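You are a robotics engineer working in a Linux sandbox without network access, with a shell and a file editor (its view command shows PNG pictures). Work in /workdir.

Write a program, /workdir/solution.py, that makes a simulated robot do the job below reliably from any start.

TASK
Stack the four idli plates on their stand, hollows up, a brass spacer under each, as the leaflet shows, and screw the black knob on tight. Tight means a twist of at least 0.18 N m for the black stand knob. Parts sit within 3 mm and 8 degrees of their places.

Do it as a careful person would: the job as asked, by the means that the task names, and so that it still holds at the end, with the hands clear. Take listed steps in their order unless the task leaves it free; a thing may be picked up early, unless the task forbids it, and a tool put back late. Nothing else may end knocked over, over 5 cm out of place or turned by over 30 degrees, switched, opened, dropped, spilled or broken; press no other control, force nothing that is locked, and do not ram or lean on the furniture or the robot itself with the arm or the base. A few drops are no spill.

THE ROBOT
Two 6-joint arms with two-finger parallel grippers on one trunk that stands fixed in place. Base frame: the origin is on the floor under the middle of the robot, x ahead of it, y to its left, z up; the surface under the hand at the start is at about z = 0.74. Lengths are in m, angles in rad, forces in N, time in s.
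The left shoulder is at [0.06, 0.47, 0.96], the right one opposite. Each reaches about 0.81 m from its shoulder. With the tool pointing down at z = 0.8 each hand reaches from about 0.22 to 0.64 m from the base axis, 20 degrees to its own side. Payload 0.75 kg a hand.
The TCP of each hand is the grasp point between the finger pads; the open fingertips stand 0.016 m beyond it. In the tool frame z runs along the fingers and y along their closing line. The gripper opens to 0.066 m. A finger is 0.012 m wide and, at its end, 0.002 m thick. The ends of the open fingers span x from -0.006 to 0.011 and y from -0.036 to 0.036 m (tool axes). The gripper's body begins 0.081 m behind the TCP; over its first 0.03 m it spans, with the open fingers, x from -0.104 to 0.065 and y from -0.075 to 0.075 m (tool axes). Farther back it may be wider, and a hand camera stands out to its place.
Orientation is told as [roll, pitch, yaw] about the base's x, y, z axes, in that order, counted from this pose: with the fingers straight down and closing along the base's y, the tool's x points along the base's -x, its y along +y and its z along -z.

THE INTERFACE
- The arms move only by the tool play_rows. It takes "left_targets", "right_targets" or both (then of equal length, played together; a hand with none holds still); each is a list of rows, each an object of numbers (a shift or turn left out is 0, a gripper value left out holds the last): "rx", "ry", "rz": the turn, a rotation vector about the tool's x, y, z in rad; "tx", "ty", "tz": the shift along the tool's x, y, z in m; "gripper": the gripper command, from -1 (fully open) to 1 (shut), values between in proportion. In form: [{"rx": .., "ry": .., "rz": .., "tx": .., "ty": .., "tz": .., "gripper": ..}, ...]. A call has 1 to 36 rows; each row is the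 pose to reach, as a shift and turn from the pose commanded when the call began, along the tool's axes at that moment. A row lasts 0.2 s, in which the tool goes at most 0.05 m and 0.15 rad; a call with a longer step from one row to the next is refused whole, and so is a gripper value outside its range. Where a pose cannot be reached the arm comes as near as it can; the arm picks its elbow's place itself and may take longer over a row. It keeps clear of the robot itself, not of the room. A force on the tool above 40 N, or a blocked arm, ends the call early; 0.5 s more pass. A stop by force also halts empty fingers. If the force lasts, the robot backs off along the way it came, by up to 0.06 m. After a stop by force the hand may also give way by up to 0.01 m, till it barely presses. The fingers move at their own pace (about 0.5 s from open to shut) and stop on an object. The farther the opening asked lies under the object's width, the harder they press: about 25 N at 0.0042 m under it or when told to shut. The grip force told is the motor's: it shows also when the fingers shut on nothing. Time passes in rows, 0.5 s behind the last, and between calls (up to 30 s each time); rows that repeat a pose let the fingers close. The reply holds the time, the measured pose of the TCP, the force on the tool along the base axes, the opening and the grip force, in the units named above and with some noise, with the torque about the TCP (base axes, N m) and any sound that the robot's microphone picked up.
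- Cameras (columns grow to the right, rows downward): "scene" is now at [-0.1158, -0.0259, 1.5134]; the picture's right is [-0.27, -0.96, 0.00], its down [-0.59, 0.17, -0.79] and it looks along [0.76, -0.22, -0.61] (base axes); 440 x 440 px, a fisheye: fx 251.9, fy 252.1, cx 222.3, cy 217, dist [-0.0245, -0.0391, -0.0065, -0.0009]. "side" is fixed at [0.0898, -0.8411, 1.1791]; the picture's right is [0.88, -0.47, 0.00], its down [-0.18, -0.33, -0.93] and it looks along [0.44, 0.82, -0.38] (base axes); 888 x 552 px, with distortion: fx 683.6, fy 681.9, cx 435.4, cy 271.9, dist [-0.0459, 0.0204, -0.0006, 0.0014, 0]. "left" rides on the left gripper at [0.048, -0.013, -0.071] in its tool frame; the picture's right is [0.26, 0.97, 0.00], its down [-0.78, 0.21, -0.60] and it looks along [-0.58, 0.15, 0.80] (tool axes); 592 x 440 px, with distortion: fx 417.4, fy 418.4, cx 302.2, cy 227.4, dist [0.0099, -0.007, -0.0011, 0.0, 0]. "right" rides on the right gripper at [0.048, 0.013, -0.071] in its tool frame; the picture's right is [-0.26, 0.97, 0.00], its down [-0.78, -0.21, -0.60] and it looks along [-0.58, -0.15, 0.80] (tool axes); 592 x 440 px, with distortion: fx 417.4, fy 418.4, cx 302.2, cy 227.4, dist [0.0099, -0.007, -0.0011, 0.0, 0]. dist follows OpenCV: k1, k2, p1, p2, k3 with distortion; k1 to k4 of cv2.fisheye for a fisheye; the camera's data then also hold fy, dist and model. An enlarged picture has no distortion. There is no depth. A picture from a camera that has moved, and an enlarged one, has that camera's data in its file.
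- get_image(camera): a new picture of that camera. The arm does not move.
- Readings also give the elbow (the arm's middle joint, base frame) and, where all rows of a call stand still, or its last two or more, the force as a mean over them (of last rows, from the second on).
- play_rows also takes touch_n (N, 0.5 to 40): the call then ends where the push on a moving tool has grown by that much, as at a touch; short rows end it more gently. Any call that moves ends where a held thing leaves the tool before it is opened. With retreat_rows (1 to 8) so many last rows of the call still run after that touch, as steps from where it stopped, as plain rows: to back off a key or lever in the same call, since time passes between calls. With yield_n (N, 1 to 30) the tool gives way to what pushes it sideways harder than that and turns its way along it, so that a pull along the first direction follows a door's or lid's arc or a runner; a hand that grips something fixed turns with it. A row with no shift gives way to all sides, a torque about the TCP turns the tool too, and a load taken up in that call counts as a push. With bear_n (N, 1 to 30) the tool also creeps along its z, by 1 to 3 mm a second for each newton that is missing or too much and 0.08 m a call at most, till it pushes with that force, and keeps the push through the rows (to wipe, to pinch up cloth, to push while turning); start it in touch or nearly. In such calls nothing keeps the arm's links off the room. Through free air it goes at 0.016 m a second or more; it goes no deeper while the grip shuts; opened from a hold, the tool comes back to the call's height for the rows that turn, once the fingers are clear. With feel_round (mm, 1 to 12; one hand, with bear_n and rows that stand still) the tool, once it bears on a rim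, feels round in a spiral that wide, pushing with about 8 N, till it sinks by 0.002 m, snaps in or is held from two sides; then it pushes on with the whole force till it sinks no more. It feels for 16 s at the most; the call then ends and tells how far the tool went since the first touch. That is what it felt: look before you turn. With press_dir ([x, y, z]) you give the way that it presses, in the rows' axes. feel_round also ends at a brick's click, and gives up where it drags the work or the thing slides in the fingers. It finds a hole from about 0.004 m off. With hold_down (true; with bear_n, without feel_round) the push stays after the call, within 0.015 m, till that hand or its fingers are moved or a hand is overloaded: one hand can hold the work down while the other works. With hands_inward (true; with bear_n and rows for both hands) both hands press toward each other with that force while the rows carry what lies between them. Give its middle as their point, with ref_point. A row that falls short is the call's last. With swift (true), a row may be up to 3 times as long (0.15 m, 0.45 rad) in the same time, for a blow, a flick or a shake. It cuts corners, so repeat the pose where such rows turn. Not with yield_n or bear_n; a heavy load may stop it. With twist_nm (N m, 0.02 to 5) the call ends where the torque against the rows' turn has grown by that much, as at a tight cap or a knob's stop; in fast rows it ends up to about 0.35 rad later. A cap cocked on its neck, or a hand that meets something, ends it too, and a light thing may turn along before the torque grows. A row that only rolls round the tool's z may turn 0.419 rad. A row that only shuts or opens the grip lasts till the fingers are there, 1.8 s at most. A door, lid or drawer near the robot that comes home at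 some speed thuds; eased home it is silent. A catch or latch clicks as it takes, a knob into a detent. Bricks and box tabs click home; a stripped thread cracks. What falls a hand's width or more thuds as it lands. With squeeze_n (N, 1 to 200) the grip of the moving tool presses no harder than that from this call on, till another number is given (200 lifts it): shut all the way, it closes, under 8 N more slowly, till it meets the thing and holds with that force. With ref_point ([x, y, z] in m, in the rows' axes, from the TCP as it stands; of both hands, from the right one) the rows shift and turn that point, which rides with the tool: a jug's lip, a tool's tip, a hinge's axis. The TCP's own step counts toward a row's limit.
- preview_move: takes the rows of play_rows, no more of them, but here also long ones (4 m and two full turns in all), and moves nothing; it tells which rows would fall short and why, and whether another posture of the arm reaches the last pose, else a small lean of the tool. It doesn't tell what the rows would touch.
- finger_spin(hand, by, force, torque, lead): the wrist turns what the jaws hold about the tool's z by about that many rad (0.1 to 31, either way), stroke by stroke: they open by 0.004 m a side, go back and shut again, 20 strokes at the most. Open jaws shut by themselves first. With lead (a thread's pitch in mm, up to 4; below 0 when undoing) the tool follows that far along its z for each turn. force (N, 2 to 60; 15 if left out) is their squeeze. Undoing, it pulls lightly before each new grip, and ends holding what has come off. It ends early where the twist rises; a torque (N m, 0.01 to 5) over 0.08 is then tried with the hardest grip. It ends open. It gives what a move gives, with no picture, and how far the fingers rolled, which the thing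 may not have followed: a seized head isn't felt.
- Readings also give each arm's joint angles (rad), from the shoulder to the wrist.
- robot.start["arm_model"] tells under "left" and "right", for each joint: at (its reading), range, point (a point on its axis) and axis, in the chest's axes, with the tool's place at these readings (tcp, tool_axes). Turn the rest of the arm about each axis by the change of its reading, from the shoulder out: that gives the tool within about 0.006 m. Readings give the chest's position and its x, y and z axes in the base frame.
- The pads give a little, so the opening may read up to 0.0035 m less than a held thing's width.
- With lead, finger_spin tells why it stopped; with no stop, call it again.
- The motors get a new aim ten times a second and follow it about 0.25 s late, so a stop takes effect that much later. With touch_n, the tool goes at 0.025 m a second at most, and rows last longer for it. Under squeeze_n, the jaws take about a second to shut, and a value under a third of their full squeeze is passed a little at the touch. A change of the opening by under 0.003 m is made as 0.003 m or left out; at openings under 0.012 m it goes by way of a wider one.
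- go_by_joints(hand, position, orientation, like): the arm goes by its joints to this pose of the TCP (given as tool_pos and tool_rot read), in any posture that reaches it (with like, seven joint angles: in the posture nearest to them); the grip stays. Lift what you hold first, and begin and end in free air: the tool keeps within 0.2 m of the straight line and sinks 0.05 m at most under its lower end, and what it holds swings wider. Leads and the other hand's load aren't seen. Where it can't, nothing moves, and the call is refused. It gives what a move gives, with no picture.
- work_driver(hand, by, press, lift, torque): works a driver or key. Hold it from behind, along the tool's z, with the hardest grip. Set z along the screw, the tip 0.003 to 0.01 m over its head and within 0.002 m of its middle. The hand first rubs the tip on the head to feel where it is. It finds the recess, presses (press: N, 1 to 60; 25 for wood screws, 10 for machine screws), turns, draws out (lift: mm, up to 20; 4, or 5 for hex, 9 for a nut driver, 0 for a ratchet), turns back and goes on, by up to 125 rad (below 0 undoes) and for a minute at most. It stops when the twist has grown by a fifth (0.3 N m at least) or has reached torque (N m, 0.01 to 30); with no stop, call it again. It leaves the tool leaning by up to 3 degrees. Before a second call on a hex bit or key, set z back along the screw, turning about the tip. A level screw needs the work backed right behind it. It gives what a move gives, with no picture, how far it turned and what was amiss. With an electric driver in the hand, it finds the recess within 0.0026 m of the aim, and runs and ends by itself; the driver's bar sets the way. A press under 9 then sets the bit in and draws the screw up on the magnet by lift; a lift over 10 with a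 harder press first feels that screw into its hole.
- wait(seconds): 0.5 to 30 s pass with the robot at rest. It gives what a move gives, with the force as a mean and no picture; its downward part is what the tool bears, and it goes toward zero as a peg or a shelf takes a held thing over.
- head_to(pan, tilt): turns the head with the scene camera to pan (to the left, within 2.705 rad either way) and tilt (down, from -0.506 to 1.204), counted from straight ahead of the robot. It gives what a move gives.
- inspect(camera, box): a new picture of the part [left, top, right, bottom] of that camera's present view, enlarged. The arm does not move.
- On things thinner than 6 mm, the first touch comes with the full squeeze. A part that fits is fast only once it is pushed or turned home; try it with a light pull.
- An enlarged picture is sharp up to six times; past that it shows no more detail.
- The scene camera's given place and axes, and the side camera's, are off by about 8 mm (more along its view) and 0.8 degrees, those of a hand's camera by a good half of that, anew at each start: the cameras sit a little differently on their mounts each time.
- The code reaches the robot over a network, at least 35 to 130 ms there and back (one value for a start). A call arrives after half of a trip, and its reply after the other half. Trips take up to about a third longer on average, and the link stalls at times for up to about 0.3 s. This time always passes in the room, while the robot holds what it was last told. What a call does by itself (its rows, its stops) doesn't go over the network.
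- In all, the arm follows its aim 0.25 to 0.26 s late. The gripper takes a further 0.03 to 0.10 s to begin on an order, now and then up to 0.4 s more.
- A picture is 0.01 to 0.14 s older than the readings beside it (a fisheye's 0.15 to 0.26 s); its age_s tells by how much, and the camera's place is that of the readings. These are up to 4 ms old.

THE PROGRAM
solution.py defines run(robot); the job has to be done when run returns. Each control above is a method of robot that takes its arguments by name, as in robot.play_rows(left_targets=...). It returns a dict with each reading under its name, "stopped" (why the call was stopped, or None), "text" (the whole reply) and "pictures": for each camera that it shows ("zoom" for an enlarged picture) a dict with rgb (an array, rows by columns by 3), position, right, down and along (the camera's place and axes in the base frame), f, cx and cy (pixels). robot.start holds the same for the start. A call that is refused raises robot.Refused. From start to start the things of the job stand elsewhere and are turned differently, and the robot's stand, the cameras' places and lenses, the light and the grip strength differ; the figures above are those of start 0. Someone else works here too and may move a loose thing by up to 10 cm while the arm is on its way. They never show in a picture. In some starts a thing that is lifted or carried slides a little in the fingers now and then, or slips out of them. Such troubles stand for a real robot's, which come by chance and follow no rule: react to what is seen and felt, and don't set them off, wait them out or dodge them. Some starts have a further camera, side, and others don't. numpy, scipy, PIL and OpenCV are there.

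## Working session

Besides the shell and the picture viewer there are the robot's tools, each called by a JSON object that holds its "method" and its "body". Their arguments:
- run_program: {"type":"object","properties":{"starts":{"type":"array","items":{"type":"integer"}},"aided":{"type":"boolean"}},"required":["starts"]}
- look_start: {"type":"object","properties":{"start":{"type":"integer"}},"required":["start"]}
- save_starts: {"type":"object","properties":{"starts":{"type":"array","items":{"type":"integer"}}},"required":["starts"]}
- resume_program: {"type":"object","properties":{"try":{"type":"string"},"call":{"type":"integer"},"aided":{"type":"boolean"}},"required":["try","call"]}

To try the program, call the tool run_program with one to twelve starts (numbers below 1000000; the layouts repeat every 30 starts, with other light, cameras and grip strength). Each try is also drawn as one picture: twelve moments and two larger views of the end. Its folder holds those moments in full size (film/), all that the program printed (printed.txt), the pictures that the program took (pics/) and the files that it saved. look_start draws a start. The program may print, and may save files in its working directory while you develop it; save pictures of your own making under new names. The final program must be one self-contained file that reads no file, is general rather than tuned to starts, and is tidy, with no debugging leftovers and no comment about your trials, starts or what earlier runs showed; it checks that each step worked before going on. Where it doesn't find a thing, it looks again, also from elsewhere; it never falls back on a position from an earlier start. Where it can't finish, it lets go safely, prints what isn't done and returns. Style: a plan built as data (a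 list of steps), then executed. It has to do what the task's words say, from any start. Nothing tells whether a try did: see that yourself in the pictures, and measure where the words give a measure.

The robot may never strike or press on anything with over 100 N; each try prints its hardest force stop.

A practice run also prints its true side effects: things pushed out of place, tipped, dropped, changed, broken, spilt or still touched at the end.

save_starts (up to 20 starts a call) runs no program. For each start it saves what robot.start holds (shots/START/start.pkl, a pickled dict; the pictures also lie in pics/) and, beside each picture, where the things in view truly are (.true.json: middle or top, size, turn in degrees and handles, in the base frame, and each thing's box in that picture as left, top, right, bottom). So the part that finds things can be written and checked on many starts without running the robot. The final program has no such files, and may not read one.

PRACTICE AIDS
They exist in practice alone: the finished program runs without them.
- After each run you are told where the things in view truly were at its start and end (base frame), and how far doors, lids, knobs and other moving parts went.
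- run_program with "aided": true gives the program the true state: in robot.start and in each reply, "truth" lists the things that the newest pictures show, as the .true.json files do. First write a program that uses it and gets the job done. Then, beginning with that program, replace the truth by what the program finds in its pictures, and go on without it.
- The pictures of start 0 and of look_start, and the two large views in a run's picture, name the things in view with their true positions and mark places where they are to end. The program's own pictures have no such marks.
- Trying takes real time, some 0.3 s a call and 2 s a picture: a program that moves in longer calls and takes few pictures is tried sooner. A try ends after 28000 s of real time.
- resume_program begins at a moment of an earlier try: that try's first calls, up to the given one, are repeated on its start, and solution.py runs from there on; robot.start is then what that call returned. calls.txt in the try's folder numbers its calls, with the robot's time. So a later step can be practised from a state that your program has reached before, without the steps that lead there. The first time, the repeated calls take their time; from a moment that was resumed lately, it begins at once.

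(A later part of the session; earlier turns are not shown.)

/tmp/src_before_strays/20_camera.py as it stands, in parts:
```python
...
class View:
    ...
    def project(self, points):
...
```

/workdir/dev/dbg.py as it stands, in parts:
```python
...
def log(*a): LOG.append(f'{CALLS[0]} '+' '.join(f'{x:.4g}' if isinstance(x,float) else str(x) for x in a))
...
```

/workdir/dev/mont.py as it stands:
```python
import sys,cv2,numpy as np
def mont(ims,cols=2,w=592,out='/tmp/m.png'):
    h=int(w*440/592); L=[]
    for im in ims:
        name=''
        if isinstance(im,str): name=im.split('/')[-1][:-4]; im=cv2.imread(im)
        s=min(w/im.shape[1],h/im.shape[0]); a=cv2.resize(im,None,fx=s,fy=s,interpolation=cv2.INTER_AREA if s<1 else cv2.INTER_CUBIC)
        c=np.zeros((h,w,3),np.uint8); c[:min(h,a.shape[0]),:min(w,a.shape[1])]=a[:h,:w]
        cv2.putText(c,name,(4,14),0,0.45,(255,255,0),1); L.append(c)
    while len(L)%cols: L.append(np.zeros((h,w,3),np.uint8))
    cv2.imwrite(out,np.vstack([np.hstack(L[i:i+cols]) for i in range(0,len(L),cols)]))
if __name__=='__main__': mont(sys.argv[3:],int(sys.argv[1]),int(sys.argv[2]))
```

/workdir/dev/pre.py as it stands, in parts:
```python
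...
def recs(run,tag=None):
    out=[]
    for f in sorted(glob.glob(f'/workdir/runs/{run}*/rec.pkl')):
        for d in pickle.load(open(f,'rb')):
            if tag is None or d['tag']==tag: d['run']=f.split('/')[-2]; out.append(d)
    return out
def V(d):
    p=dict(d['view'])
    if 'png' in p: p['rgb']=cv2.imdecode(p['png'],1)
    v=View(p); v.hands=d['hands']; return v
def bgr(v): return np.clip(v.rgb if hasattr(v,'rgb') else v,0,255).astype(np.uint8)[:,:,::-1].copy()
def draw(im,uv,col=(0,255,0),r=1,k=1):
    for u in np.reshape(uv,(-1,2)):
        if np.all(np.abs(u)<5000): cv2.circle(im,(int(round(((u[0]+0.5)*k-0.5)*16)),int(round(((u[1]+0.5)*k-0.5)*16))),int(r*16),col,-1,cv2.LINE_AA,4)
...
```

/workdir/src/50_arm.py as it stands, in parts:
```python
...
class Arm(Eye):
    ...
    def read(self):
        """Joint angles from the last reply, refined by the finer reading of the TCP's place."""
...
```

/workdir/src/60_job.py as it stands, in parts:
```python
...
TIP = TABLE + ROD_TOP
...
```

{"method": "run_program", "body": {"starts": [60,61,62,63,67,68,69,70,71,73,74,75], "aided": true}}

```text
start 60: the program ran to its end; ended at 670 s after 615 calls; force stops 9, the hardest at 40 N; side effects: id knob is still touched; picture: runs/046_start60/film.png
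truly, at the start (base frame, m): idli stand foot middle [0.461, 0.003, 0.83], turned 43.0 degrees; brass spacer middle [0.402, 0.192, 0.751], turned -91.0 degrees; idli plate middle [0.443, 0.329, 0.755], turned -91.0 degrees; brass spacer middle [0.389, -0.234, 0.751], turned -92.0 degrees; idli plate middle [0.423, -0.373, 0.755], turned -67.0 degrees; brass spacer middle [0.462, 0.192, 0.751], turned -91.0 degrees; idli plate middle [0.636, 0.313, 0.755], turned -178.0 degrees; brass spacer middle [0.436, -0.224, 0.751], turned 87.0 degrees; idli plate middle [0.6, -0.308, 0.755], turned -17.0 degrees; black stand knob middle [0.575, -0.446, 0.758], turned 173.0 degrees; green drying tray middle [0.528, 0.285, 0.746], turned -91.0 degrees; orange drying tray middle [0.51, -0.334, 0.746], turned -92.0 degrees
truly, at the end (base frame, m): idli stand foot middle [0.364, -0.107, 0.83], turned 49.0 degrees; brass spacer middle [0.364, -0.107, 0.84], turned -66.0 degrees; idli plate middle [0.364, -0.108, 0.859], turned -100.0 degrees; brass spacer middle [0.365, -0.107, 0.764], turned -29.0 degrees; idli plate middle [0.364, -0.108, 0.783], turned 20.0 degrees; brass spacer middle [0.364, -0.107, 0.878], turned -78.0 degrees; idli plate middle [0.364, -0.107, 0.897], turned -161.0 degrees; brass spacer middle [0.364, -0.108, 0.802], turned 140.0 degrees; idli plate middle [0.364, -0.108, 0.821], turned 78.0 degrees; black stand knob middle [0.364, -0.107, 0.928], turned -140.0 degrees; orange drying tray middle [0.51, -0.334, 0.746], turned -92.0 degrees; green drying tray middle [0.528, 0.286, 0.746], turned -91.0 degrees
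Trouble in the step "put plate 4 on the rod": stopped in row 5 (left hand): the held thing left the tool; the commanded pose is now the measured one
Trouble in the step "set the knob on the rod": the knob does not go on the rod
Trouble in the step "set the knob on the rod": stopped in row 4 (right hand): the force on the tool passed its limit at 40 N (the readings are from after the stop); the commanded pose is now the measured one
Trouble in the step "set the knob on the rod": stopped in row 4 (right hand): the force on the tool passed its limit at 40 N (the readings are from after the stop); the commanded pose is now the measured one
Trouble in the step "set the knob on the rod": stopped in row 4 (right hand): the force on the tool passed its limit at 40 N (the readings are from after the stop); the commanded pose is now the measured one
Trouble in the step "set the knob on the rod": stopped in row 4 (right hand): the force on the tool passed its limit at 40 N (the readings are from after the stop); the commanded pose is now the measured one
Trouble in the step "let go": stopped in row 5 (right hand): the force on the tool passed its limit at 40 N (the readings are from after the stop); the commanded pose is now the measured one
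Trouble in the step "let go": stopped in row 5 (right hand): the force on the tool passed its limit at 40 N (the readings are from after the stop); the commanded pose is now the measured one
Trouble in the step "let go": stopped in row 5 (right hand): the force on the tool passed its limit at 40 N (the readings are from after the stop); the commanded pose is now the measured one
Trouble in the step "let go": stopped in row 4 (right hand): the force on the tool passed its limit at 40 N (the readings are from after the stop); the commanded pose is now the measured one
Trouble in the step "let go": stopped in row 5 (right hand): the force on the tool passed its limit at 40 N (the readings are from after the stop); the commanded pose is now the measured one
Not done: set the knob on the rod; screw the knob tight; take the hands clear

start 61: the program ran to its end; ended at 617 s after 532 calls; force stops 0; side effects: none; picture: runs/046_start61/film.png
truly, at the start (base frame, m): idli stand foot middle [0.356, 0.02, 0.83], turned 163.0 degrees; brass spacer middle [0.301, 0.22, 0.751], turned -84.0 degrees; idli plate middle [0.326, 0.36, 0.755], turned -84.0 degrees; brass spacer middle [0.295, -0.225, 0.751], turned -90.0 degrees; idli plate middle [0.334, -0.362, 0.755], turned -65.0 degrees; brass spacer middle [0.361, 0.226, 0.751], turned -84.0 degrees; idli plate middle [0.507, 0.306, 0.755], turned -34.0 degrees; brass spacer middle [0.332, -0.22, 0.751], turned 58.0 degrees; idli plate middle [0.508, -0.29, 0.755], turned -15.0 degrees; black stand knob middle [0.489, -0.478, 0.754], turned -60.0 degrees; green drying tray middle [0.416, 0.327, 0.746], turned -84.0 degrees; orange drying tray middle [0.42, -0.32, 0.746], turned -90.0 degrees
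truly, at the end (base frame, m): idli stand foot middle [0.331, -0.021, 0.83], turned 107.0 degrees; brass spacer middle [0.332, -0.021, 0.839], turned -105.0 degrees; idli plate middle [0.332, -0.022, 0.858], turned 85.0 degrees; brass spacer middle [0.331, -0.021, 0.763], turned -84.0 degrees; idli plate middle [0.331, -0.022, 0.782], turned -35.0 degrees; brass spacer middle [0.332, -0.022, 0.877], turned -114.0 degrees; idli plate middle [0.331, -0.022, 0.896], turned -96.0 degrees; brass spacer middle [0.331, -0.022, 0.801], turned 68.0 degrees; idli plate middle [0.331, -0.022, 0.82], turned 25.0 degrees; black stand knob middle [0.331, -0.021, 0.922], turned 10.0 degrees; orange drying tray middle [0.42, -0.32, 0.746], turned -90.0 degrees; green drying tray middle [0.416, 0.327, 0.746], turned -84.0 degrees; yellow napkin middle [0.611, -0.609, 0.746], its own corners [[0.537, -0.608, 0.741], [0.434, -0.704, 0.742], [0.621, -0.547, 0.742], [0.805, -0.543, 0.749]], 54% lying open
The knob is tight: the wrist read 0.40 N m.
Done.

start 62: the program ran to its end; ended at 676 s after 595 calls; force stops 0; side effects: none; picture: runs/046_start62/film.png
truly, at the start (base frame, m): idli stand foot middle [0.358, 0.027, 0.83], turned 172.0 degrees; brass spacer middle [0.282, 0.197, 0.751], turned -91.0 degrees; idli plate middle [0.324, 0.334, 0.755], turned -91.0 degrees; brass spacer middle [0.374, -0.217, 0.751], turned -22.0 degrees; idli plate middle [0.332, -0.351, 0.755], turned -64.0 degrees; brass spacer middle [0.342, 0.196, 0.751], turned -91.0 degrees; idli plate middle [0.513, 0.252, 0.755], turned -5.0 degrees; brass spacer middle [0.332, -0.218, 0.751], turned -33.0 degrees; idli plate middle [0.505, -0.275, 0.755], turned -14.0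 degrees; black stand knob middle [0.475, -0.403, 0.758], turned -89.0 degrees; orange drying tray middle [0.417, -0.307, 0.746], turned -89.0 degrees; green drying tray middle [0.409, 0.29, 0.746], turned -91.0 degrees; idli stand leaflet middle [0.732, -0.093, 0.873], turned -91.0 degrees
truly, at the end (base frame, m): idli stand foot middle [0.324, -0.023, 0.83], turned 82.0 degrees; brass spacer middle [0.324, -0.022, 0.839], turned -141.0 degrees; idli plate middle [0.324, -0.023, 0.858], turned 172.0 degrees; brass spacer middle [0.325, -0.023, 0.801], turned -45.0 degrees; idli plate middle [0.324, -0.022, 0.782], turned -67.0 degrees; brass spacer middle [0.324, -0.023, 0.877], turned 111.0 degrees; idli plate middle [0.324, -0.023, 0.896], turned -130.0 degrees; brass spacer middle [0.324, -0.023, 0.763], turned -56.0 degrees; idli plate middle [0.324, -0.022, 0.82], turned -127.0 degrees; black stand knob middle [0.324, -0.023, 0.922], turned -53.0 degrees; orange drying tray middle [0.417, -0.306, 0.746], turned -89.0 degrees; green drying tray middle [0.409, 0.29, 0.746], turned -91.0 degrees; yellow napkin middle [0.611, -0.61, 0.746], its own corners [[0.536, -0.608, 0.741], [0.434, -0.704, 0.742], [0.621, -0.548, 0.742], [0.805, -0.543, 0.749]], 54% lying open
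Trouble in the step "put spacer 4 on the rod": the spacer is not before the fingers
The knob is tight: the wrist read 0.38 N m.
Done.

start 63: the program ran to its end; ended at 84 s after 145 calls; force stops 0; side effects: none; picture: runs/046_start63/film.png
truly, at the start (base frame, m): idli stand foot middle [0.425, 0.085, 0.83], turned 127.0 degrees; brass spacer middle [0.31, 0.305, 0.751], turned -89.0 degrees; idli plate middle [0.347, 0.442, 0.755], turned -89.0 degrees; brass spacer middle [0.295, -0.125, 0.751], turned -90.0 degrees; idli plate middle [0.334, -0.262, 0.755], turned -65.0 degrees; brass spacer middle [0.37, 0.306, 0.751], turned -89.0 degrees; idli plate middle [0.543, 0.433, 0.755], turned 107.0 degrees; brass spacer middle [0.344, -0.115, 0.751], turned 61.0 degrees; idli plate middle [0.508, -0.19, 0.755], turned -15.0 degrees; black stand knob middle [0.49, -0.375, 0.754], turned -170.0 degrees; orange drying tray middle [0.42, -0.22, 0.746], turned -90.0 degrees; green drying tray middle [0.433, 0.402, 0.746], turned -89.0 degrees; idli stand leaflet middle [0.73, 0.08, 0.873], turned -90.0 degrees
truly, at the end (base frame, m): idli stand foot middle [0.425, 0.085, 0.83], turned 127.0 degrees; brass spacer middle [0.31, 0.305, 0.751], turned -89.0 degrees; idli plate middle [0.347, 0.442, 0.755], turned -89.0 degrees; brass spacer middle [0.295, -0.125, 0.751], turned -90.0 degrees; idli plate middle [0.334, -0.262, 0.755], turned -65.0 degrees; brass spacer middle [0.37, 0.306, 0.751], turned -89.0 degrees; idli plate middle [0.543, 0.433, 0.755], turned 107.0 degrees; brass spacer middle [0.344, -0.115, 0.751], turned 61.0 degrees; idli plate middle [0.508, -0.19, 0.755], turned -15.0 degrees; black stand knob middle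 [0.49, -0.375, 0.754], turned -170.0 degrees; green drying tray middle [0.433, 0.402, 0.746], turned -89.0 degrees; orange drying tray middle [0.42, -0.22, 0.746], turned -90.0 degrees; yellow napkin middle [0.611, -0.509, 0.746], its own corners [[0.537, -0.508, 0.741], [0.434, -0.604, 0.742], [0.621, -0.447, 0.742], [0.805, -0.443, 0.749]], 54% lying open
Trouble in the step "calibrate the arms and cameras": the left arm cannot reach [0.101 0.463 0.889]
Trouble in the step "calibrate the arms and cameras": the left arm cannot reach [0.101 0.463 0.889]
Trouble in the step "calibrate the arms and cameras": the left arm cannot reach [0.101 0.463 0.889]
Trouble in the step "calibrate the arms and cameras": the left arm cannot reach [0.101 0.463 0.889]
Trouble in the step "calibrate the arms and cameras": the left arm cannot reach [0.101 0.463 0.889]
Not done: calibrate the arms and cameras; find the parts exactly; bring the stand within reach; put spacer 1 on the rod; put plate 1 on the rod; stagger plate 1; put spacer 2 on the rod; put plate 2 on the rod; stagger plate 2; put spacer 3 on the rod; put plate 3 on the rod; stagger plate 3; put spacer 4 on the rod; put plate 4 on the rod; stagger plate 4; set the knob on the rod; screw the knob tight; take the hands clear

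start 67: the program ran to its end; ended at 682 s after 607 calls; force stops 0; side effects: none; picture: runs/046_start67/film.png
truly, at the start (base frame, m): idli stand foot middle [0.569, -0.094, 0.83], turned 173.0 degrees; brass spacer middle [0.325, 0.152, 0.751], turned -90.0 degrees; idli plate middle [0.365, 0.289, 0.755], turned -90.0 degrees; brass spacer middle [0.34, -0.265, 0.751], turned -89.0 degrees; idli plate middle [0.381, -0.402, 0.755], turned -64.0 degrees; brass spacer middle [0.385, 0.152, 0.751], turned -90.0 degrees; idli plate middle [0.538, 0.216, 0.755], turned -40.0 degrees; brass spacer middle [0.4, -0.265, 0.751], turned -89.0 degrees; idli plate middle [0.554, -0.327, 0.755], turned -14.0 degrees; black stand knob middle [0.523, -0.456, 0.758], turned -89.0 degrees; orange drying tray middle [0.467, -0.359, 0.746], turned -89.0 degrees; green drying tray middle [0.45, 0.246, 0.746], turned -90.0 degrees
truly, at the end (base frame, m): idli stand foot middle [0.356, -0.042, 0.83], turned 171.0 degrees; brass spacer middle [0.356, -0.042, 0.839], turned -52.0 degrees; idli plate middle [0.357, -0.042, 0.858], turned -95.0 degrees; brass spacer middle [0.356, -0.042, 0.763], turned -21.0 degrees; idli plate middle [0.356, -0.043, 0.782], turned 25.0 degrees; brass spacer middle [0.356, -0.042, 0.877], turned -98.0 degrees; idli plate middle [0.357, -0.042, 0.896], turned -35.0 degrees; brass spacer middle [0.357, -0.042, 0.801], turned -32.0 degrees; idli plate middle [0.357, -0.042, 0.82], turned -35.0 degrees; black stand knob middle [0.356, -0.042, 0.922], turned 19.0 degrees; orange drying tray middle [0.467, -0.359, 0.746], turned -89.0 degrees; green drying tray middle [0.45, 0.246, 0.746], turned -90.0 degrees
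The knob is tight: the wrist read 0.41 N m.
Done.

start 68: the program ran to its end; ended at 777 s after 718 calls; force stops 0; side effects: none; picture: runs/046_start68/film.png
truly, at the start (base frame, m): idli stand foot middle [0.465, -0.01, 0.83], turned 145.0 degrees; brass spacer middle [0.288, 0.204, 0.751], turned -93.0 degrees; idli plate middle [0.334, 0.339, 0.755], turned -93.0 degrees; brass spacer middle [0.295, -0.225, 0.751], turned -90.0 degrees; idli plate middle [0.334, -0.362, 0.755], turned -65.0 degrees; brass spacer middle [0.348, 0.201, 0.751], turned -93.0 degrees; idli plate middle [0.525, 0.235, 0.756], turned 4.0 degrees; brass spacer middle [0.355, -0.225, 0.751], turned -90.0 degrees; idli plate middle [0.508, -0.29, 0.755], turned -15.0 degrees; black stand knob middle [0.475, -0.418, 0.758], turned -90.0 degrees; green drying tray middle [0.418, 0.292, 0.746], turned -93.0 degrees; orange drying tray middle [0.42, -0.32, 0.746], turned -90.0 degrees; idli stand leaflet middle [0.729, 0.042, 0.873], turned -89.0 degrees
truly, at the end (base frame, m): idli stand foot middle [0.363, -0.055, 0.83], turned -34.0 degrees; brass spacer middle [0.362, -0.055, 0.839], turned 126.0 degrees; idli plate middle [0.363, -0.055, 0.858], turned 89.0 degrees; brass spacer middle [0.363, -0.055, 0.763], turned 146.0 degrees; idli plate middle [0.363, -0.055, 0.782], turned -150.0 degrees; brass spacer middle [0.363, -0.055, 0.877], turned 29.0 degrees; idli plate middle [0.362, -0.055, 0.896], turned 150.0 degrees; brass spacer middle [0.363, -0.055, 0.801], turned 145.0 degrees; idli plate middle [0.363, -0.055, 0.82], turned 152.0 degrees; black stand knob middle [0.363, -0.055, 0.922], turned -159.0 degrees; orange drying tray middle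 [0.42, -0.32, 0.746], turned -90.0 degrees; green drying tray middle [0.418, 0.292, 0.746], turned -93.0 degrees; yellow napkin middle [0.611, -0.609, 0.746], its own corners [[0.537, -0.608, 0.741], [0.434, -0.704, 0.742], [0.621, -0.547, 0.742], [0.805, -0.543, 0.749]], 54% lying open
Trouble in the step "stagger plate 2": the plate is not turned as the leaflet shows
Trouble in the step "stagger plate 2": the plate is not turned as the leaflet shows
The knob is tight: the wrist read 0.40 N m.
Done.

start 69: the program ran to its end; ended at 657 s after 566 calls; force stops 0; side effects: none; picture: runs/046_start69/film.png
truly, at the start (base frame, m): idli stand foot middle [0.401, 0.101, 0.83], turned 48.0 degrees; brass spacer middle [0.292, 0.285, 0.751], turned -92.0 degrees; idli plate middle [0.335, 0.42, 0.755], turned -92.0 degrees; brass spacer middle [0.295, -0.175, 0.751], turned -90.0 degrees; idli plate middle [0.334, -0.312, 0.755], turned -65.0 degrees; brass spacer middle [0.352, 0.283, 0.751], turned -92.0 degrees; idli plate middle [0.523, 0.393, 0.755], turned 99.0 degrees; brass spacer middle [0.355, -0.175, 0.751], turned -90.0 degrees; idli plate middle [0.508, -0.24, 0.755], turned -15.0 degrees; black stand knob middle [0.475, -0.368, 0.758], turned -90.0 degrees; green drying tray middle [0.42, 0.376, 0.746], turned -92.0 degrees; orange drying tray middle [0.42, -0.27, 0.746], turned -90.0 degrees; idli stand leaflet middle [0.733, 0.045, 0.873], turned -90.0 degrees
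truly, at the end (base frame, m): idli stand foot middle [0.322, -0.012, 0.83], turned -170.0 degrees; brass spacer middle [0.322, -0.012, 0.839], turned 77.0 degrees; idli plate middle [0.322, -0.012, 0.858], turned 36.0 degrees; brass spacer middle [0.322, -0.011, 0.763], turned 110.0 degrees; idli plate middle [0.321, -0.012, 0.782], turned 156.0 degrees; brass spacer middle [0.322, -0.012, 0.877], turned 70.0 degrees; idli plate middle [0.322, -0.012, 0.896], turned -144.0 degrees; brass spacer middle [0.322, -0.012, 0.801], turned 105.0 degrees; idli plate middle [0.321, -0.012, 0.82], turned -143.0 degrees; black stand knob middle [0.322, -0.012, 0.922], turned 161.0 degrees; green drying tray middle [0.42, 0.376, 0.746], turned -92.0 degrees; orange drying tray middle [0.42, -0.27, 0.746], turned -90.0 degrees; yellow napkin middle [0.611, -0.559, 0.746], its own corners [[0.537, -0.558, 0.741], [0.434, -0.654, 0.742], [0.621, -0.497, 0.742], [0.805, -0.493, 0.749]], 54% lying open
The knob is tight: the wrist read 0.38 N m.
Done.

start 70: the program ran to its end; ended at 640 s after 573 calls; force stops 0; side effects: none; picture: runs/046_start70/film.png
truly, at the start (base frame, m): idli stand foot middle [0.475, -0.063, 0.83], turned 115.0 degrees; brass spacer middle [0.307, 0.162, 0.751], turned -91.0 degrees; idli plate middle [0.348, 0.298, 0.755], turned -91.0 degrees; brass spacer middle [0.292, -0.234, 0.751], turned -88.0 degrees; idli plate middle [0.337, -0.369, 0.755], turned -63.0 degrees; brass spacer middle [0.367, 0.16, 0.751], turned -91.0 degrees; idli plate middle [0.534, 0.316, 0.755], turned -100.0 degrees; brass spacer middle [0.352, -0.232, 0.751], turned -88.0 degrees; idli plate middle [0.508, -0.29, 0.755], turned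 -13.0 degrees; black stand knob middle [0.48, -0.419, 0.758], turned -88.0 degrees; green drying tray middle [0.434, 0.254, 0.746], turned -91.0 degrees; orange drying tray middle [0.421, -0.324, 0.746], turned -88.0 degrees; idli stand leaflet middle [0.732, -0.026, 0.873], turned -89.0 degrees
truly, at the end (base frame, m): idli stand foot middle [0.359, -0.053, 0.83], turned -109.0 degrees; brass spacer middle [0.359, -0.053, 0.839], turned 96.0 degrees; idli plate middle [0.359, -0.053, 0.858], turned -94.0 degrees; brass spacer middle [0.359, -0.053, 0.763], turned 95.0 degrees; idli plate middle [0.359, -0.053, 0.782], turned 145.0 degrees; idli plate middle [0.359, -0.053, 0.896], turned -37.0 degrees; brass spacer middle [0.359, -0.053, 0.801], turned 101.0 degrees; idli plate middle [0.359, -0.053, 0.82], turned -155.0 degrees; black stand knob middle [0.359, -0.053, 0.922], turned 157.0 degrees; orange drying tray middle [0.421, -0.324, 0.746], turned -87.0 degrees; green drying tray middle [0.434, 0.254, 0.746], turned -91.0 degrees; yellow napkin middle [0.611, -0.609, 0.746], its own corners [[0.537, -0.608, 0.741], [0.434, -0.704, 0.742], [0.621, -0.547, 0.742], [0.805, -0.543, 0.749]], 54% lying open
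The knob is tight: the wrist read 0.37 N m.
Done.

start 71: the program ran to its end; ended at 733 s after 623 calls; force stops 0; side effects: none; picture: runs/046_start71/film.png
truly, at the start (base frame, m): idli stand foot middle [0.521, 0.006, 0.83], turned -111.0 degrees; brass spacer middle [0.33, 0.235, 0.751], turned -89.0 degrees; idli plate middle [0.367, 0.372, 0.755], turned -89.0 degrees; brass spacer middle [0.352, -0.184, 0.751], turned -94.0 degrees; idli plate middle [0.381, -0.323, 0.755], turned -69.0 degrees; brass spacer middle [0.39, 0.235, 0.751], turned -89.0 degrees; idli plate middle [0.542, 0.303, 0.755], turned -39.0 degrees; brass spacer middle [0.412, -0.188, 0.751], turned -94.0 degrees; idli plate middle [0.56, -0.264, 0.755], turned -19.0 degrees; black stand knob middle [0.517, -0.39, 0.758], turned -94.0 degrees; green drying tray middle [0.454, 0.331, 0.746], turned -89.0 degrees; orange drying tray middle [0.47, -0.288, 0.746], turned -94.0 degrees
truly, at the end (base frame, m): idli stand foot middle [0.358, -0.039, 0.83], turned -172.0 degrees; brass spacer middle [0.358, -0.039, 0.839], turned -100.0 degrees; idli plate middle [0.358, -0.039, 0.858], turned 69.0 degrees; brass spacer middle [0.358, -0.039, 0.763], turned -162.0 degrees; idli plate middle [0.358, -0.039, 0.782], turned -50.0 degrees; brass spacer middle [0.358, -0.039, 0.877], turned -145.0 degrees; idli plate middle [0.358, -0.039, 0.896], turned -112.0 degrees; brass spacer middle [0.358, -0.038, 0.801], turned -100.0 degrees; idli plate middle [0.358, -0.04, 0.82], turned 10.0 degrees; black stand knob middle [0.358, -0.039, 0.922], turned -43.0 degrees; green drying tray middle [0.454, 0.331, 0.746], turned -89.0 degrees; orange drying tray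 middle [0.47, -0.288, 0.746], turned -94.0 degrees
Trouble in the step "put spacer 1 on the rod": the spacer is not before the fingers
The knob is tight: the wrist read 0.41 N m.
Done.

start 73: the program ran to its end; ended at 719 s after 627 calls; force stops 0; side effects: none; picture: runs/046_start73/film.png
truly, at the start (base frame, m): idli stand foot middle [0.393, -0.025, 0.83], turned -77.0 degrees; brass spacer middle [0.284, 0.205, 0.751], turned -98.0 degrees; idli plate middle [0.343, 0.335, 0.755], turned -98.0 degrees; brass spacer middle [0.295, -0.225, 0.751], turned -90.0 degrees; idli plate middle [0.334, -0.362, 0.755], turned -65.0 degrees; brass spacer middle [0.344, 0.196, 0.751], turned -98.0 degrees; idli plate middle [0.505, 0.239, 0.755], turned -48.0 degrees; brass spacer middle [0.355, -0.225, 0.751], turned -90.0 degrees; idli plate middle [0.508, -0.29, 0.755], turned -15.0 degrees; black stand knob middle [0.489, -0.493, 0.754], turned -85.0 degrees; green drying tray middle [0.422, 0.281, 0.746], turned -98.0 degrees; orange drying tray middle [0.42, -0.32, 0.746], turned -90.0 degrees
truly, at the end (base frame, m): idli stand foot middle [0.37, -0.044, 0.83], turned 20.0 degrees; brass spacer middle [0.37, -0.043, 0.839], turned 58.0 degrees; idli plate middle [0.37, -0.043, 0.858], turned -7.0 degrees; brass spacer middle [0.37, -0.044, 0.801], turned 81.0 degrees; idli plate middle [0.37, -0.043, 0.782], turned 114.0 degrees; brass spacer middle [0.371, -0.044, 0.877], turned -71.0 degrees; idli plate middle [0.37, -0.043, 0.896], turned 53.0 degrees; brass spacer middle [0.37, -0.044, 0.763], turned -27.0 degrees; idli plate middle [0.37, -0.044, 0.82], turned 54.0 degrees; black stand knob middle [0.37, -0.044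, 0.922], turned 143.0 degrees; orange drying tray middle [0.42, -0.32, 0.746], turned -90.0 degrees; green drying tray middle [0.422, 0.281, 0.746], turned -98.0 degrees; yellow napkin middle [0.611, -0.61, 0.746], its own corners [[0.536, -0.608, 0.741], [0.434, -0.704, 0.742], [0.621, -0.548, 0.742], [0.805, -0.543, 0.749]], 54% lying open
Trouble in the step "put spacer 1 on the rod": the fingers did not close on the spacer
Trouble in the step "put spacer 4 on the rod": stopped in row 5 (left hand): the held thing left the tool; the commanded pose is now the measured one
The knob is tight: the wrist read 0.41 N m.
Done.

start 74: the program ran to its end; ended at 730 s after 631 calls; force stops 0; side effects: none; picture: runs/046_start74/film.png
truly, at the start (base frame, m): idli stand foot middle [0.419, -0.101, 0.83], turned -77.0 degrees; brass spacer middle [0.326, 0.17, 0.751], turned -92.0 degrees; idli plate middle [0.369, 0.306, 0.755], turned -92.0 degrees; brass spacer middle [0.342, -0.276, 0.751], turned -92.0 degrees; idli plate middle [0.376, -0.415, 0.755], turned -67.0 degrees; brass spacer middle [0.386, 0.168, 0.751], turned -92.0 degrees; idli plate middle [0.541, 0.229, 0.755], turned -42.0 degrees; brass spacer middle [0.402, -0.279, 0.751], turned -92.0 degrees; idli plate middle [0.552, -0.35, 0.755], turned -17.0 degrees; black stand knob middle [0.514, -0.476, 0.758], turned -92.0 degrees; orange drying tray middle [0.463, -0.376, 0.746], turned -92.0 degrees; green drying tray middle [0.454, 0.261, 0.746], turned -92.0 degrees; idli stand leaflet middle [0.782, -0.158, 0.873], turned -88.0 degrees
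truly, at the end (base frame, m): idli stand foot middle [0.358, -0.051, 0.83], turned 159.0 degrees; brass spacer middle [0.358, -0.05, 0.839], turned 171.0 degrees; idli plate middle [0.358, -0.05, 0.858], turned 128.0 degrees; brass spacer middle [0.359, -0.05, 0.763], turned -139.0 degrees; idli plate middle [0.358, -0.05, 0.782], turned -110.0 degrees; brass spacer middle [0.358, -0.051, 0.877], turned -164.0 degrees; idli plate middle [0.358, -0.051, 0.896], turned -172.0 degrees; brass spacer middle [0.358, -0.051, 0.801], turned -143.0 degrees; idli plate middle [0.358, -0.05, 0.82], turned -49.0 degrees; black stand knob middle [0.358, -0.051, 0.922], turned -100.0 degrees; orange drying tray middle [0.463, -0.376, 0.746], turned -92.0 degrees; green drying tray middle [0.454, 0.261, 0.746], turned -92.0 degrees
Trouble in the step "put plate 3 on the rod": stopped in row 19 (left hand): the held thing left the tool; the commanded pose is now the measured one
The knob is tight: the wrist read 0.39 N m.
Done.

start 75: the program ran to its end; ended at 676 s after 553 calls; force stops 0; side effects: none; picture: runs/046_start75/film.png
truly, at the start (base frame, m): idli stand foot middle [0.447, 0.125, 0.83], turned 61.0 degrees; brass spacer middle [0.279, 0.312, 0.751], turned -93.0 degrees; idli plate middle [0.327, 0.447, 0.755], turned -93.0 degrees; brass spacer middle [0.287, -0.127, 0.751], turned -86.0 degrees; idli plate middle [0.335, -0.261, 0.755], turned -61.0 degrees; brass spacer middle [0.339, 0.309, 0.751], turned -93.0 degrees; idli plate middle [0.496, 0.364, 0.755], turned -43.0 degrees; brass spacer middle [0.321, -0.109, 0.751], turned 39.0 degrees; idli plate middle [0.504, -0.178, 0.755], turned -11.0 degrees; black stand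 knob middle [0.479, -0.308, 0.758], turned -86.0 degrees; orange drying tray middle [0.418, -0.214, 0.746], turned -86.0 degrees; green drying tray middle [0.41, 0.399, 0.746], turned -93.0 degrees; idli stand leaflet middle [0.727, 0.098, 0.873], turned -89.0 degrees
truly, at the end (base frame, m): idli stand foot middle [0.32, 0.013, 0.83], turned -151.0 degrees; brass spacer middle [0.32, 0.013, 0.839], turned 89.0 degrees; idli plate middle [0.32, 0.013, 0.858], turned 41.0 degrees; brass spacer middle [0.32, 0.013, 0.763], turned 117.0 degrees; idli plate middle [0.32, 0.012, 0.782], turned 161.0 degrees; brass spacer middle [0.32, 0.013, 0.877], turned 66.0 degrees; idli plate middle [0.32, 0.013, 0.896], turned 101.0 degrees; brass spacer middle [0.321, 0.013, 0.801], turned 141.0 degrees; idli plate middle [0.32, 0.013, 0.82], turned -139.0 degrees; black stand knob middle [0.32, 0.013, 0.922], turned 154.0 degrees; green drying tray middle [0.41, 0.4, 0.746], turned -93.0 degrees; orange drying tray middle [0.418, -0.214, 0.746], turned -86.0 degrees; yellow napkin middle [0.611, -0.51, 0.746], its own corners [[0.536, -0.508, 0.741], [0.434, -0.604, 0.742], [0.621, -0.448, 0.742], [0.805, -0.443, 0.749]], 54% lying open
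The knob is tight: the wrist read 0.38 N m.
Done.
```

```bash
cd /workdir && sed -n '/set the knob on the rod/,$p' runs/046_start60/log.txt | head -75 | cut -c1-170; echo; head -12 runs/046_start63/log.txt | cut -c1-400; echo; sed -n '/stagger plate 2/,/put spacer 3/p' runs/046_start68/log.txt | grep -v survey| cut -c1-150
```

```text
510 ===== set the knob on the rod 560.8
513 top plate [-2.4  3.3  0. ] [0.04 0.03] -1.06 12
517 rod [392.7 -50.1] [ 1.3  2.5 -6.5] 0.75164545
519 look knob [-1.3 -0.5  1.4] [-0.02  0.01] 0.9531
519 grip 0.1934 0.02 -0
521 close [-0.3  0.5 -1.1] 0.7969 0.04
535 settle [ 0.2 -0.6 -0.1]
536 width 0.0304
539 still 0.5949 0.5949 [ 0. -2.]
540 held [-0.8  0.2 -0.5] [ 0.49 -0.54 -0.  ] 0.7797 0.0304
553 hover [-1.3 -0.2 -1.2]
553   press [-1.3 -0.2 -5.2] [8.4, 3.4, 20.3]
554   press [-0.8 -0.2 -5.1] [2.3, -4.6, 17.0]
555   press [2.5 1.3 1.2] [8.5, 1.6, 20.4]
556   press [2.4 1.  1.4] [5.7, -0.1, 25.8]
557   press [2.3 1.  1.3] [-5.8, -13.6, 21.8]
558   press [1.7 0.1 1.2] [1.5, -3.8, 31.1]
559   press [ 1.  -0.7  1.2] [-1.7, -7.5, 32.5]
562 still 0.5807 0.5807 [ 0. -4.]
563 held [-0.1  0.2 -1.3] [ 1.78 -0.91 -0.  ] 0.8983 0.0304
576 hover [-0.4 -0.3 -1.9]
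576   press [-0.4 -0.3 -5.9] [7.0, 9.3, 10.3]
577   press [-0.5 -0.4 -5.9] [3.1, 4.0, 9.7]
578   press [-0.4 -0.3 -5.8] [6.5, 6.9, 12.8]
579   press [-0.4 -0.4 -5.9] [-1.7, -0.9, 8.3]
580   press [-0.4 -0.4 -5.8] [6.3, 7.6, 14.6]
581   press [-0.4 -0.4 -5.8] [1.3, 2.3, 13.0]
584 still 0.6142 0.6142 [-4. -4.]
585 held [-0.5  0.1 -0.1] [ 1.83 -1.08  0.  ] 0.6441 0.0304
598 hover [-0.   0.4 -1.8]
598   press [-0.   0.4 -5.8] [-3.8, -8.0, 15.9]
599   press [-0.7 -0.9 -4.9] [3.9, 2.6, 20.9]
600   press [-0.3 -0.6 -4.9] [9.7, 9.2, 23.8]
601   press [-0.2 -0.6 -4.8] [4.2, 2.4, 22.9]
602   press [-0.  -0.6 -4.6] [6.7, 7.8, 26.5]
603   press [ 0.5 -0.7 -4.1] [2.3, 2.3, 23.0]
605 TROUBLE set the knob on the rod the knob does not go on the rod 
606 STOPPED stopped in row 4 (right hand): the force on the tool passed its limit at 40 N (the readings are from after the stop); the commanded pose is now the measured o
606 TROUBLE set the knob on the rod stopped in row 4 (right hand): the force on the tool passed its limit at 40 N (the readings are from after the stop); the commanded po
607 STOPPED stopped in row 4 (right hand): the force on the tool passed its limit at 40 N (the readings are from after the stop); the commanded pose is now the measured o
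607 TROUBLE set the knob on the rod stopped in row 4 (right hand): the force on the tool passed its limit at 40 N (the readings are from after the stop); the commanded po
608 STOPPED stopped in row 4 (right hand): the force on the tool passed its limit at 40 N (the readings are from after the stop); the commanded pose is now the measured o
608 TROUBLE set the knob on the rod stopped in row 4 (right hand): the force on the tool passed its limit at 40 N (the readings are from after the stop); the commanded po
609 STOPPED stopped in row 4 (right hand): the force on the tool passed its limit at 40 N (the readings are from after the stop); the commanded pose is now the measured o
609 TROUBLE set the knob on the rod stopped in row 4 (right hand): the force on the tool passed its limit at 40 N (the readings are from after the stop); the commanded po
610 VERDICT [0.783, 0.821, 0.859, 0.897] stagger [-1, 1, 0] [(0.83, 48.0), (0.928, -140.0)] top -161
610 ===== let go 661.7
611 STOPPED stopped in row 5 (right hand): the force on the tool passed its limit at 40 N (the readings are from after the stop); the commanded pose is now the measured o
611 TROUBLE let go stopped in row 5 (right hand): the force on the tool passed its limit at 40 N (the readings are from after the stop); the commanded pose is now the mea
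612 STOPPED stopped in row 5 (right hand): the force on the tool passed its limit at 40 N (the readings are from after the stop); the commanded pose is now the measured o
612 TROUBLE let go stopped in row 5 (right hand): the force on the tool passed its limit at 40 N (the readings are from after the stop); the commanded pose is now the mea
613 STOPPED stopped in row 5 (right hand): the force on the tool passed its limit at 40 N (the readings are from after the stop); the commanded pose is now the measured o
613 TROUBLE let go stopped in row 5 (right hand): the force on the tool passed its limit at 40 N (the readings are from after the stop); the commanded pose is now the mea
614 STOPPED stopped in row 4 (right hand): the force on the tool passed its limit at 40 N (the readings are from after the stop); the commanded pose is now the measured o
614 TROUBLE let go stopped in row 4 (right hand): the force on the tool passed its limit at 40 N (the readings are from after the stop); the commanded pose is now the mea
615 STOPPED stopped in row 5 (right hand): the force on the tool passed its limit at 40 N (the readings are from after the stop); the commanded pose is now the measured o
615 TROUBLE let go stopped in row 5 (right hand): the force on the tool passed its limit at 40 N (the readings are from after the stop); the commanded pose is now the mea

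0 ===== find the parts 0
19 survey [391.4  76.4 740. ] [('spacer', array([279. , 290.9]), 0.95), ('spacer', array([336.9, 292. ]), 0.96), ('spacer', array([ 267.2, -129.5]), 0.97), ('spacer', array([ 314.4, -119.4]), 0.93), ('plate', array([ 306. , -262.9]), 12), ('plate', array([313.5, 425. ]), 12), ('plate', array([ 472.7, -190.5]), 12), ('knob', array([ 452.8, -368.7]), 0.66)]
19 ===== calibrate the arms and cameras 4.3
28 farther 0.1
28 TROUBLE calibrate the arms and cameras the left arm cannot reach [0.101 0.463 0.889] 
48 survey [391.4  76.4 740. ] [('spacer', array([278.9, 290.9]), 0.96), ('spacer', array([336.9, 292. ]), 0.95), ('spacer', array([ 267.2, -129.5]), 0.97), ('spacer', array([ 314.4, -119.3]), 0.96), ('plate', array([ 306. , -262.9]), 12), ('plate', array([313.5, 425. ]), 12), ('plate', array([ 472.7, -190.5]), 12), ('knob', array([ 452.8, -368.7]), 0.66)]
57 farther 0.1
57 TROUBLE calibrate the arms and cameras the left arm cannot reach [0.101 0.463 0.889] 
77 survey [391.4  76.4 740. ] [('spacer', array([278.9, 290.9]), 0.95), ('spacer', array([336.9, 292. ]), 0.96), ('spacer', array([ 267.2, -129.5]), 0.96), ('spacer', array([ 314.4, -119.4]), 0.92), ('plate', array([ 306. , -262.9]), 12), ('plate', array([313.5, 425. ]), 12), ('plate', array([ 472.7, -190.5]), 12), ('knob', array([ 452.8, -368.7]), 0.64)]
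86 farther 0.1
86 TROUBLE calibrate the arms and cameras the left arm cannot reach [0.101 0.463 0.889] 
106 survey [391.4  76.4 740. ] [('spacer', array([278.9, 290.9]), 0.95), ('spacer', array([337., 292.]), 0.96), ('spacer', array([ 314.4, -119.3]), 0.95), ('spacer', array([ 267.2, -129.5]), 0.97), ('plate', array([ 306. , -262.9]), 12), ('plate', array([313.5, 425. ]), 12), ('plate', array([ 472.7, -190.5]), 12), ('knob', array([ 452.8, -368.7]), 0.66)]

237 ===== stagger plate 2 237
237 stagger 8.73
239 top plate [-0.3  0.2  1.4] [ 0.2  -0.17] 8.81 12
241 close [0.8 0.6 0. ] 0.7778 0.03
244 settle [ 0.4 -0.1  0.2]
245 width 0.0189
250 top plate [-0.3  0.1  1.3] [ 0.19 -0.16] 8.72 12
250 stagger 8.72
252 top plate [-0.3  0.2  1.1] [ 0.21 -0.18] 8.73 12
254 close [0.9 0.7 0.6] 0.7639 0.06
259 settle [-0.3  0.   0.7]
260 width 0.0189
265 top plate [0.2 0.1 1.6] [ 0.18 -0.19] 13.27 12
265 stagger 13.27
267 top plate [-0.1 -0.2  1.2] [ 0.16 -0.14] 13.31 12
269 close [0.9 0.8 0.4] 0.7917 0.06
274 settle [-0.2  0.1  0.4]
275 width 0.0187
280 top plate [-0.   0.2  1.4] [ 0.18 -0.16] 8.28 12
280 TROUBLE stagger plate 2 the plate is not turned as the leaflet shows 
294 place [375.4 -48.4 740. ] [375. -50. 740.] 0.01487 0.000505 0.6081 0.5249
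294 stagger 8.28
296 top plate [-0.5 -1.8  1.3] [ 0.18 -0.19] 8.27 12
298 close [0.7 0.5 0.2] 0.8194 0.05
302 settle [ 0.4 -0.1  0.6]
303 width 0.0189
308 top plate [-0.4 -0.   1.3] [ 0.22 -0.19] 11.83 12
308 stagger 11.83
310 top plate [ 0.4 -0.4  1.4] [ 0.19 -0.15] 11.79 12
312 close [0.5 0.7 0.1] 0.8056 0.03
324 settle [-0.3 -0.3 -0.1]
325 width 0.0182
330 top plate [0.3 0.5 1.6] [ 0.16 -0.19] 8.96 12
330 stagger 8.96
332 top plate [-0.3 -0.1  1.4] [ 0.18 -0.14] 8.99 12
334 close [0.9 0.6 0.3] 0.7917 0.05
340 settle [-0.2 -0.5  0.7]
341 width 0.0189
346 top plate [-0.4 -0.1  1.1] [ 0.17 -0.14] 11.68 12
346 TROUBLE stagger plate 2 the plate is not turned as the leaflet shows 
360 place [375.  -48.2 740. ] [375. -50. 740.] 0.01379 0.0005423 0.6081 0.5249
360 stagger 11.68
362 top plate [-0.3 -1.5  1.8] [ 0.17 -0.22] 11.66 12
364 close [ 0.3 -0.  -0.6] 0.8056 0.04
369 settle [ 0.2 -0.4  0.3]
370 width 0.0189
375 top plate [-1.2 -1.   1.5] [ 0.14 -0.2 ] 11.59 12
375 stagger 11.59
377 top plate [-0.2 -0.3  1.4] [ 0.2  -0.18] 11.59 12
379 close [0.6 0.9 0.3] 0.8333 0.05
384 settle [ 0.3 -0.6  0.7]
385 width 0.0189
390 top plate [-0.6 -0.3  1.4] [ 0.16 -0.12] 8.13 12
390 stagger 8.13
392 top plate [-0.5  0.1  1.4] [ 0.18 -0.12] 8.13 12
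394 close [1.  0.8 0. ] 0.8194 0.04
397 settle [ 0.  -0.9 -0.6]
398 width 0.019
403 top plate [-2.1  2.7  1.2] [ 0.19 -0.19] 1.86 12
403 ===== put spacer 3 on the rod 401.2
```

```bash
cd /workdir && sed -n '244,252p' runs/046_start68/calls.txt | cut -c1-420; python3 - <<'E'
exec(open('/workdir/dev/pre.py').read())
R=recs('046_start60')
ims=[]
for d in R:
    if d['tag']=='find_tip' and d['call']>510:
        v=V(d); im=bgr(v); 
        for z,col in ((-0.0065,(0,0,255)),(0,(0,255,0))):
            draw(im,v.project(np.array([0.3927,-0.0501,TIP+z])),col,3)
        ims.append(im)
    if d['tag']=='see_held' and d['call']>530: ims.append(bgr(V(d)))
cv2.imwrite('/tmp/m.png',np.vstack([np.hstack([cv2.resize(i,(480,356)) for i in (ims+[ims[0]*0]*3)[k:k+3]]) for k in (0,3)]))
print(len(ims))
E
```

```text
244 243.6 s play_rows
245 244.9 s play_rows
246 245.9 s play_rows
247 247.5 s play_rows
248 249.5 s play_rows
249 251.6 s play_rows
250 251.7 s inspect
251 252.5 s play_rows
252 252.6 s inspect
5
```

View /tmp/m.png

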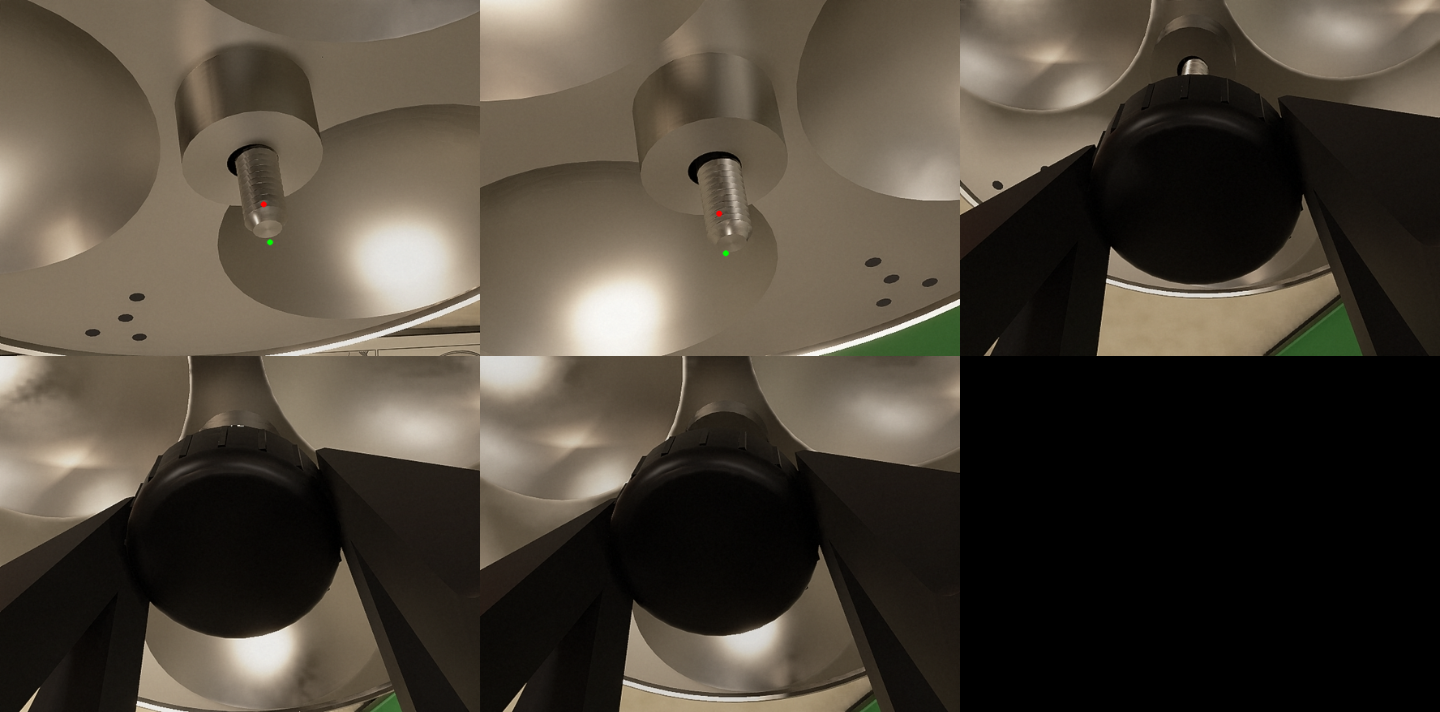

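```bash
cd /workdir && python3 - <<'E'
import glob,re
import numpy as np
rows=[]
for f in sorted(glob.glob('runs/0[34]*_start*/log.txt')):
    if f.split('/')[1][:3] not in ('039','043','044','045','046'): continue
    last=None; step=''
    for l in open(f):
        if '=====' in l: step=' '.join(l.split('=====')[1].split()[1:3])
        m=re.search(r'top plate \[(.*?)\]',l)
        if m: last=float(m[1].split()[2])
        m=re.search(r' rod \[(.*?)\] \[(.*?)\] (\S+)',l)
        if m: rows.append((f.split('/')[1],l.split()[0],step,np.array(m[2].split(),float),float(m[3]),last))
g=[r for r in rows if r[4]>0.55]
Z=np.array([r[3] for r in g]); print(len(g),Z.mean(0),Z.std(0),np.percentile(Z[:,2],[0,1,5,50,95,99,100]))
h=[r for r in g if r[5] is not None]; a=np.array([[r[3][2],r[5]] for r in h]); print(np.corrcoef(a.T)[0,1],(a[:,0]-a[:,1]).std())
for r in rows:
    if abs(r[3][2])>3.2 or r[4]<0.68 or np.hypot(*r[3][:2])>5: print(r)
E
```

```text
413 [-0.41719128  0.0598063   0.29322034] [0.78018428 1.51955198 1.69597231] [-6.5   -2.928 -1.9    0.1    3.3    4.488  4.8  ]
0.8937607329289037 0.7733847802839424
('043_start31', '58', 'the stand', array([-2.6,  6.5,  3.3]), 0.87219894, None)
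('043_start31', '214', 'plate 2', array([ 0.3, -1. ,  1. ]), 0.6685404, 1.0)
('043_start31', '250', 'spacer 3', array([0. , 1.9, 4.2]), 1.0947578, 3.2)
('043_start31', '301', 'plate 3', array([-0.2,  1.4,  3.7]), 1.1186792, 3.4)
('043_start31', '337', 'spacer 4', array([0. , 1. , 3.9]), 0.971574, 3.9)
('043_start31', '373', 'plate 4', array([0.2, 0.5, 3.9]), 0.97458214, 3.9)
('043_start31', '426', 'the knob', array([-0.7, -0.5,  1.1]), 0.66399187, 0.5)
('043_start34', '73', 'spacer 1', array([-3.2, -5.2,  2.8]), 0.75943977, None)
('043_start34', '121', 'plate 1', array([-3.1, -4.9,  3.1]), 0.840387, None)
('043_start36', '58', 'the stand', array([12.1,  8.6,  0. ]), 0.36785018, None)
('043_start36', '100', 'spacer 1', array([-4.1, -5.7,  2.8]), 1.0902958, None)
('043_start36', '138', 'plate 1', array([-4.2, -5.2,  3.1]), 1.0431452, None)
('043_start37', '58', 'the stand', array([ 3.4,  3.9, -2. ]), 1.2051222, None)
('043_start42', '58', 'the stand', array([-0.5,  1.8, -1. ]), 0.66847813, None)
('044_start40', '250', 'spacer 3', array([-0.4,  1.8,  3.9]), 0.90357554, 3.9)
('044_start40', '304', 'plate 3', array([-0.1,  2. ,  4.8]), 0.9851229, 3.9)
('044_start40', '345', 'spacer 4', array([-1. ,  0.8,  4.4]), 0.86605567, 3.9)
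('044_start40', '386', 'plate 4', array([-1. ,  0.3,  4.5]), 0.8918528, 3.7)
('044_start41', '58', 'the stand', array([-0.5, -1. , -1. ]), 0.62958264, None)
('044_start44', '58', 'the stand', array([9.9, 3.6, 8.7]), 0.33385113, None)
('044_start45', '412', 'plate 4', array([-0.1,  1. ,  3.3]), 1.0131274, 2.6)
('044_start46', '353', 'spacer 4', array([0.6, 6.6, 4. ]), 0.6497042, -1.1)
('044_start48', '167', 'spacer 2', array([-0.7,  0.3, -1.3]), 0.64325047, -1.2)
('045_start64', '73', 'spacer 1', array([-2.6, -5.9,  2.6]), 0.8792455, None)
('045_start64', '131', 'plate 1', array([-2.2, -5.9,  2.9]), 0.90207154, None)
('046_start60', '125', 'plate 1', array([-1.8, -1.8, -1.7]), 0.6298259, None)
('046_start60', '517', 'the knob', array([ 1.3,  2.5, -6.5]), 0.75164545, 0.0)
('046_start61', '248', 'spacer 3', array([-1. ,  1.3,  3.8]), 1.2085074, 2.9)
('046_start61', '297', 'plate 3', array([-1. ,  1.3,  3.7]), 1.2533544, 3.8)
('046_start61', '337', 'spacer 4', array([-1.5,  0. ,  3.9]), 0.89368945, 3.8)
('046_start61', '378', 'plate 4', array([-1.3, -0.1,  3.5]), 1.0245956, 3.6)
('046_start68', '116', 'plate 1', array([-2.1, -3.4,  3.4]), 0.88542295, None)
('046_start68', '206', 'plate 2', array([-0.2, -1.1,  3.6]), 0.87618446, 1.2)
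('046_start70', '263', 'spacer 3', array([-0.2,  0.9,  4.5]), 1.048429, 3.6)
('046_start70', '304', 'plate 3', array([-0.5,  1.3,  4.6]), 1.0663179, 3.9)
('046_start70', '351', 'spacer 4', array([-1.1,  1.5,  4.6]), 0.85000366, 4.6)
('046_start70', '399', 'plate 4', array([-0.7,  1.4,  3.5]), 0.7720405, 4.6)
('046_start71', '58', 'the stand', array([-0.5, -1.4, -1.4]), 0.6347711, None)
('046_start73', '58', 'the stand', array([ 0.1,  3.4, -5.3]), 0.7174947, None)
('046_start73', '109', 'spacer 1', array([ 0.4,  3.6, -4.9]), 0.90367705, None)
('046_start73', '154', 'plate 1', array([ 0.8,  3.3, -5.6]), 0.904309, None)
('046_start75', '258', 'spacer 3', array([-1. ,  1. ,  3.4]), 1.1056546, 2.4)
```

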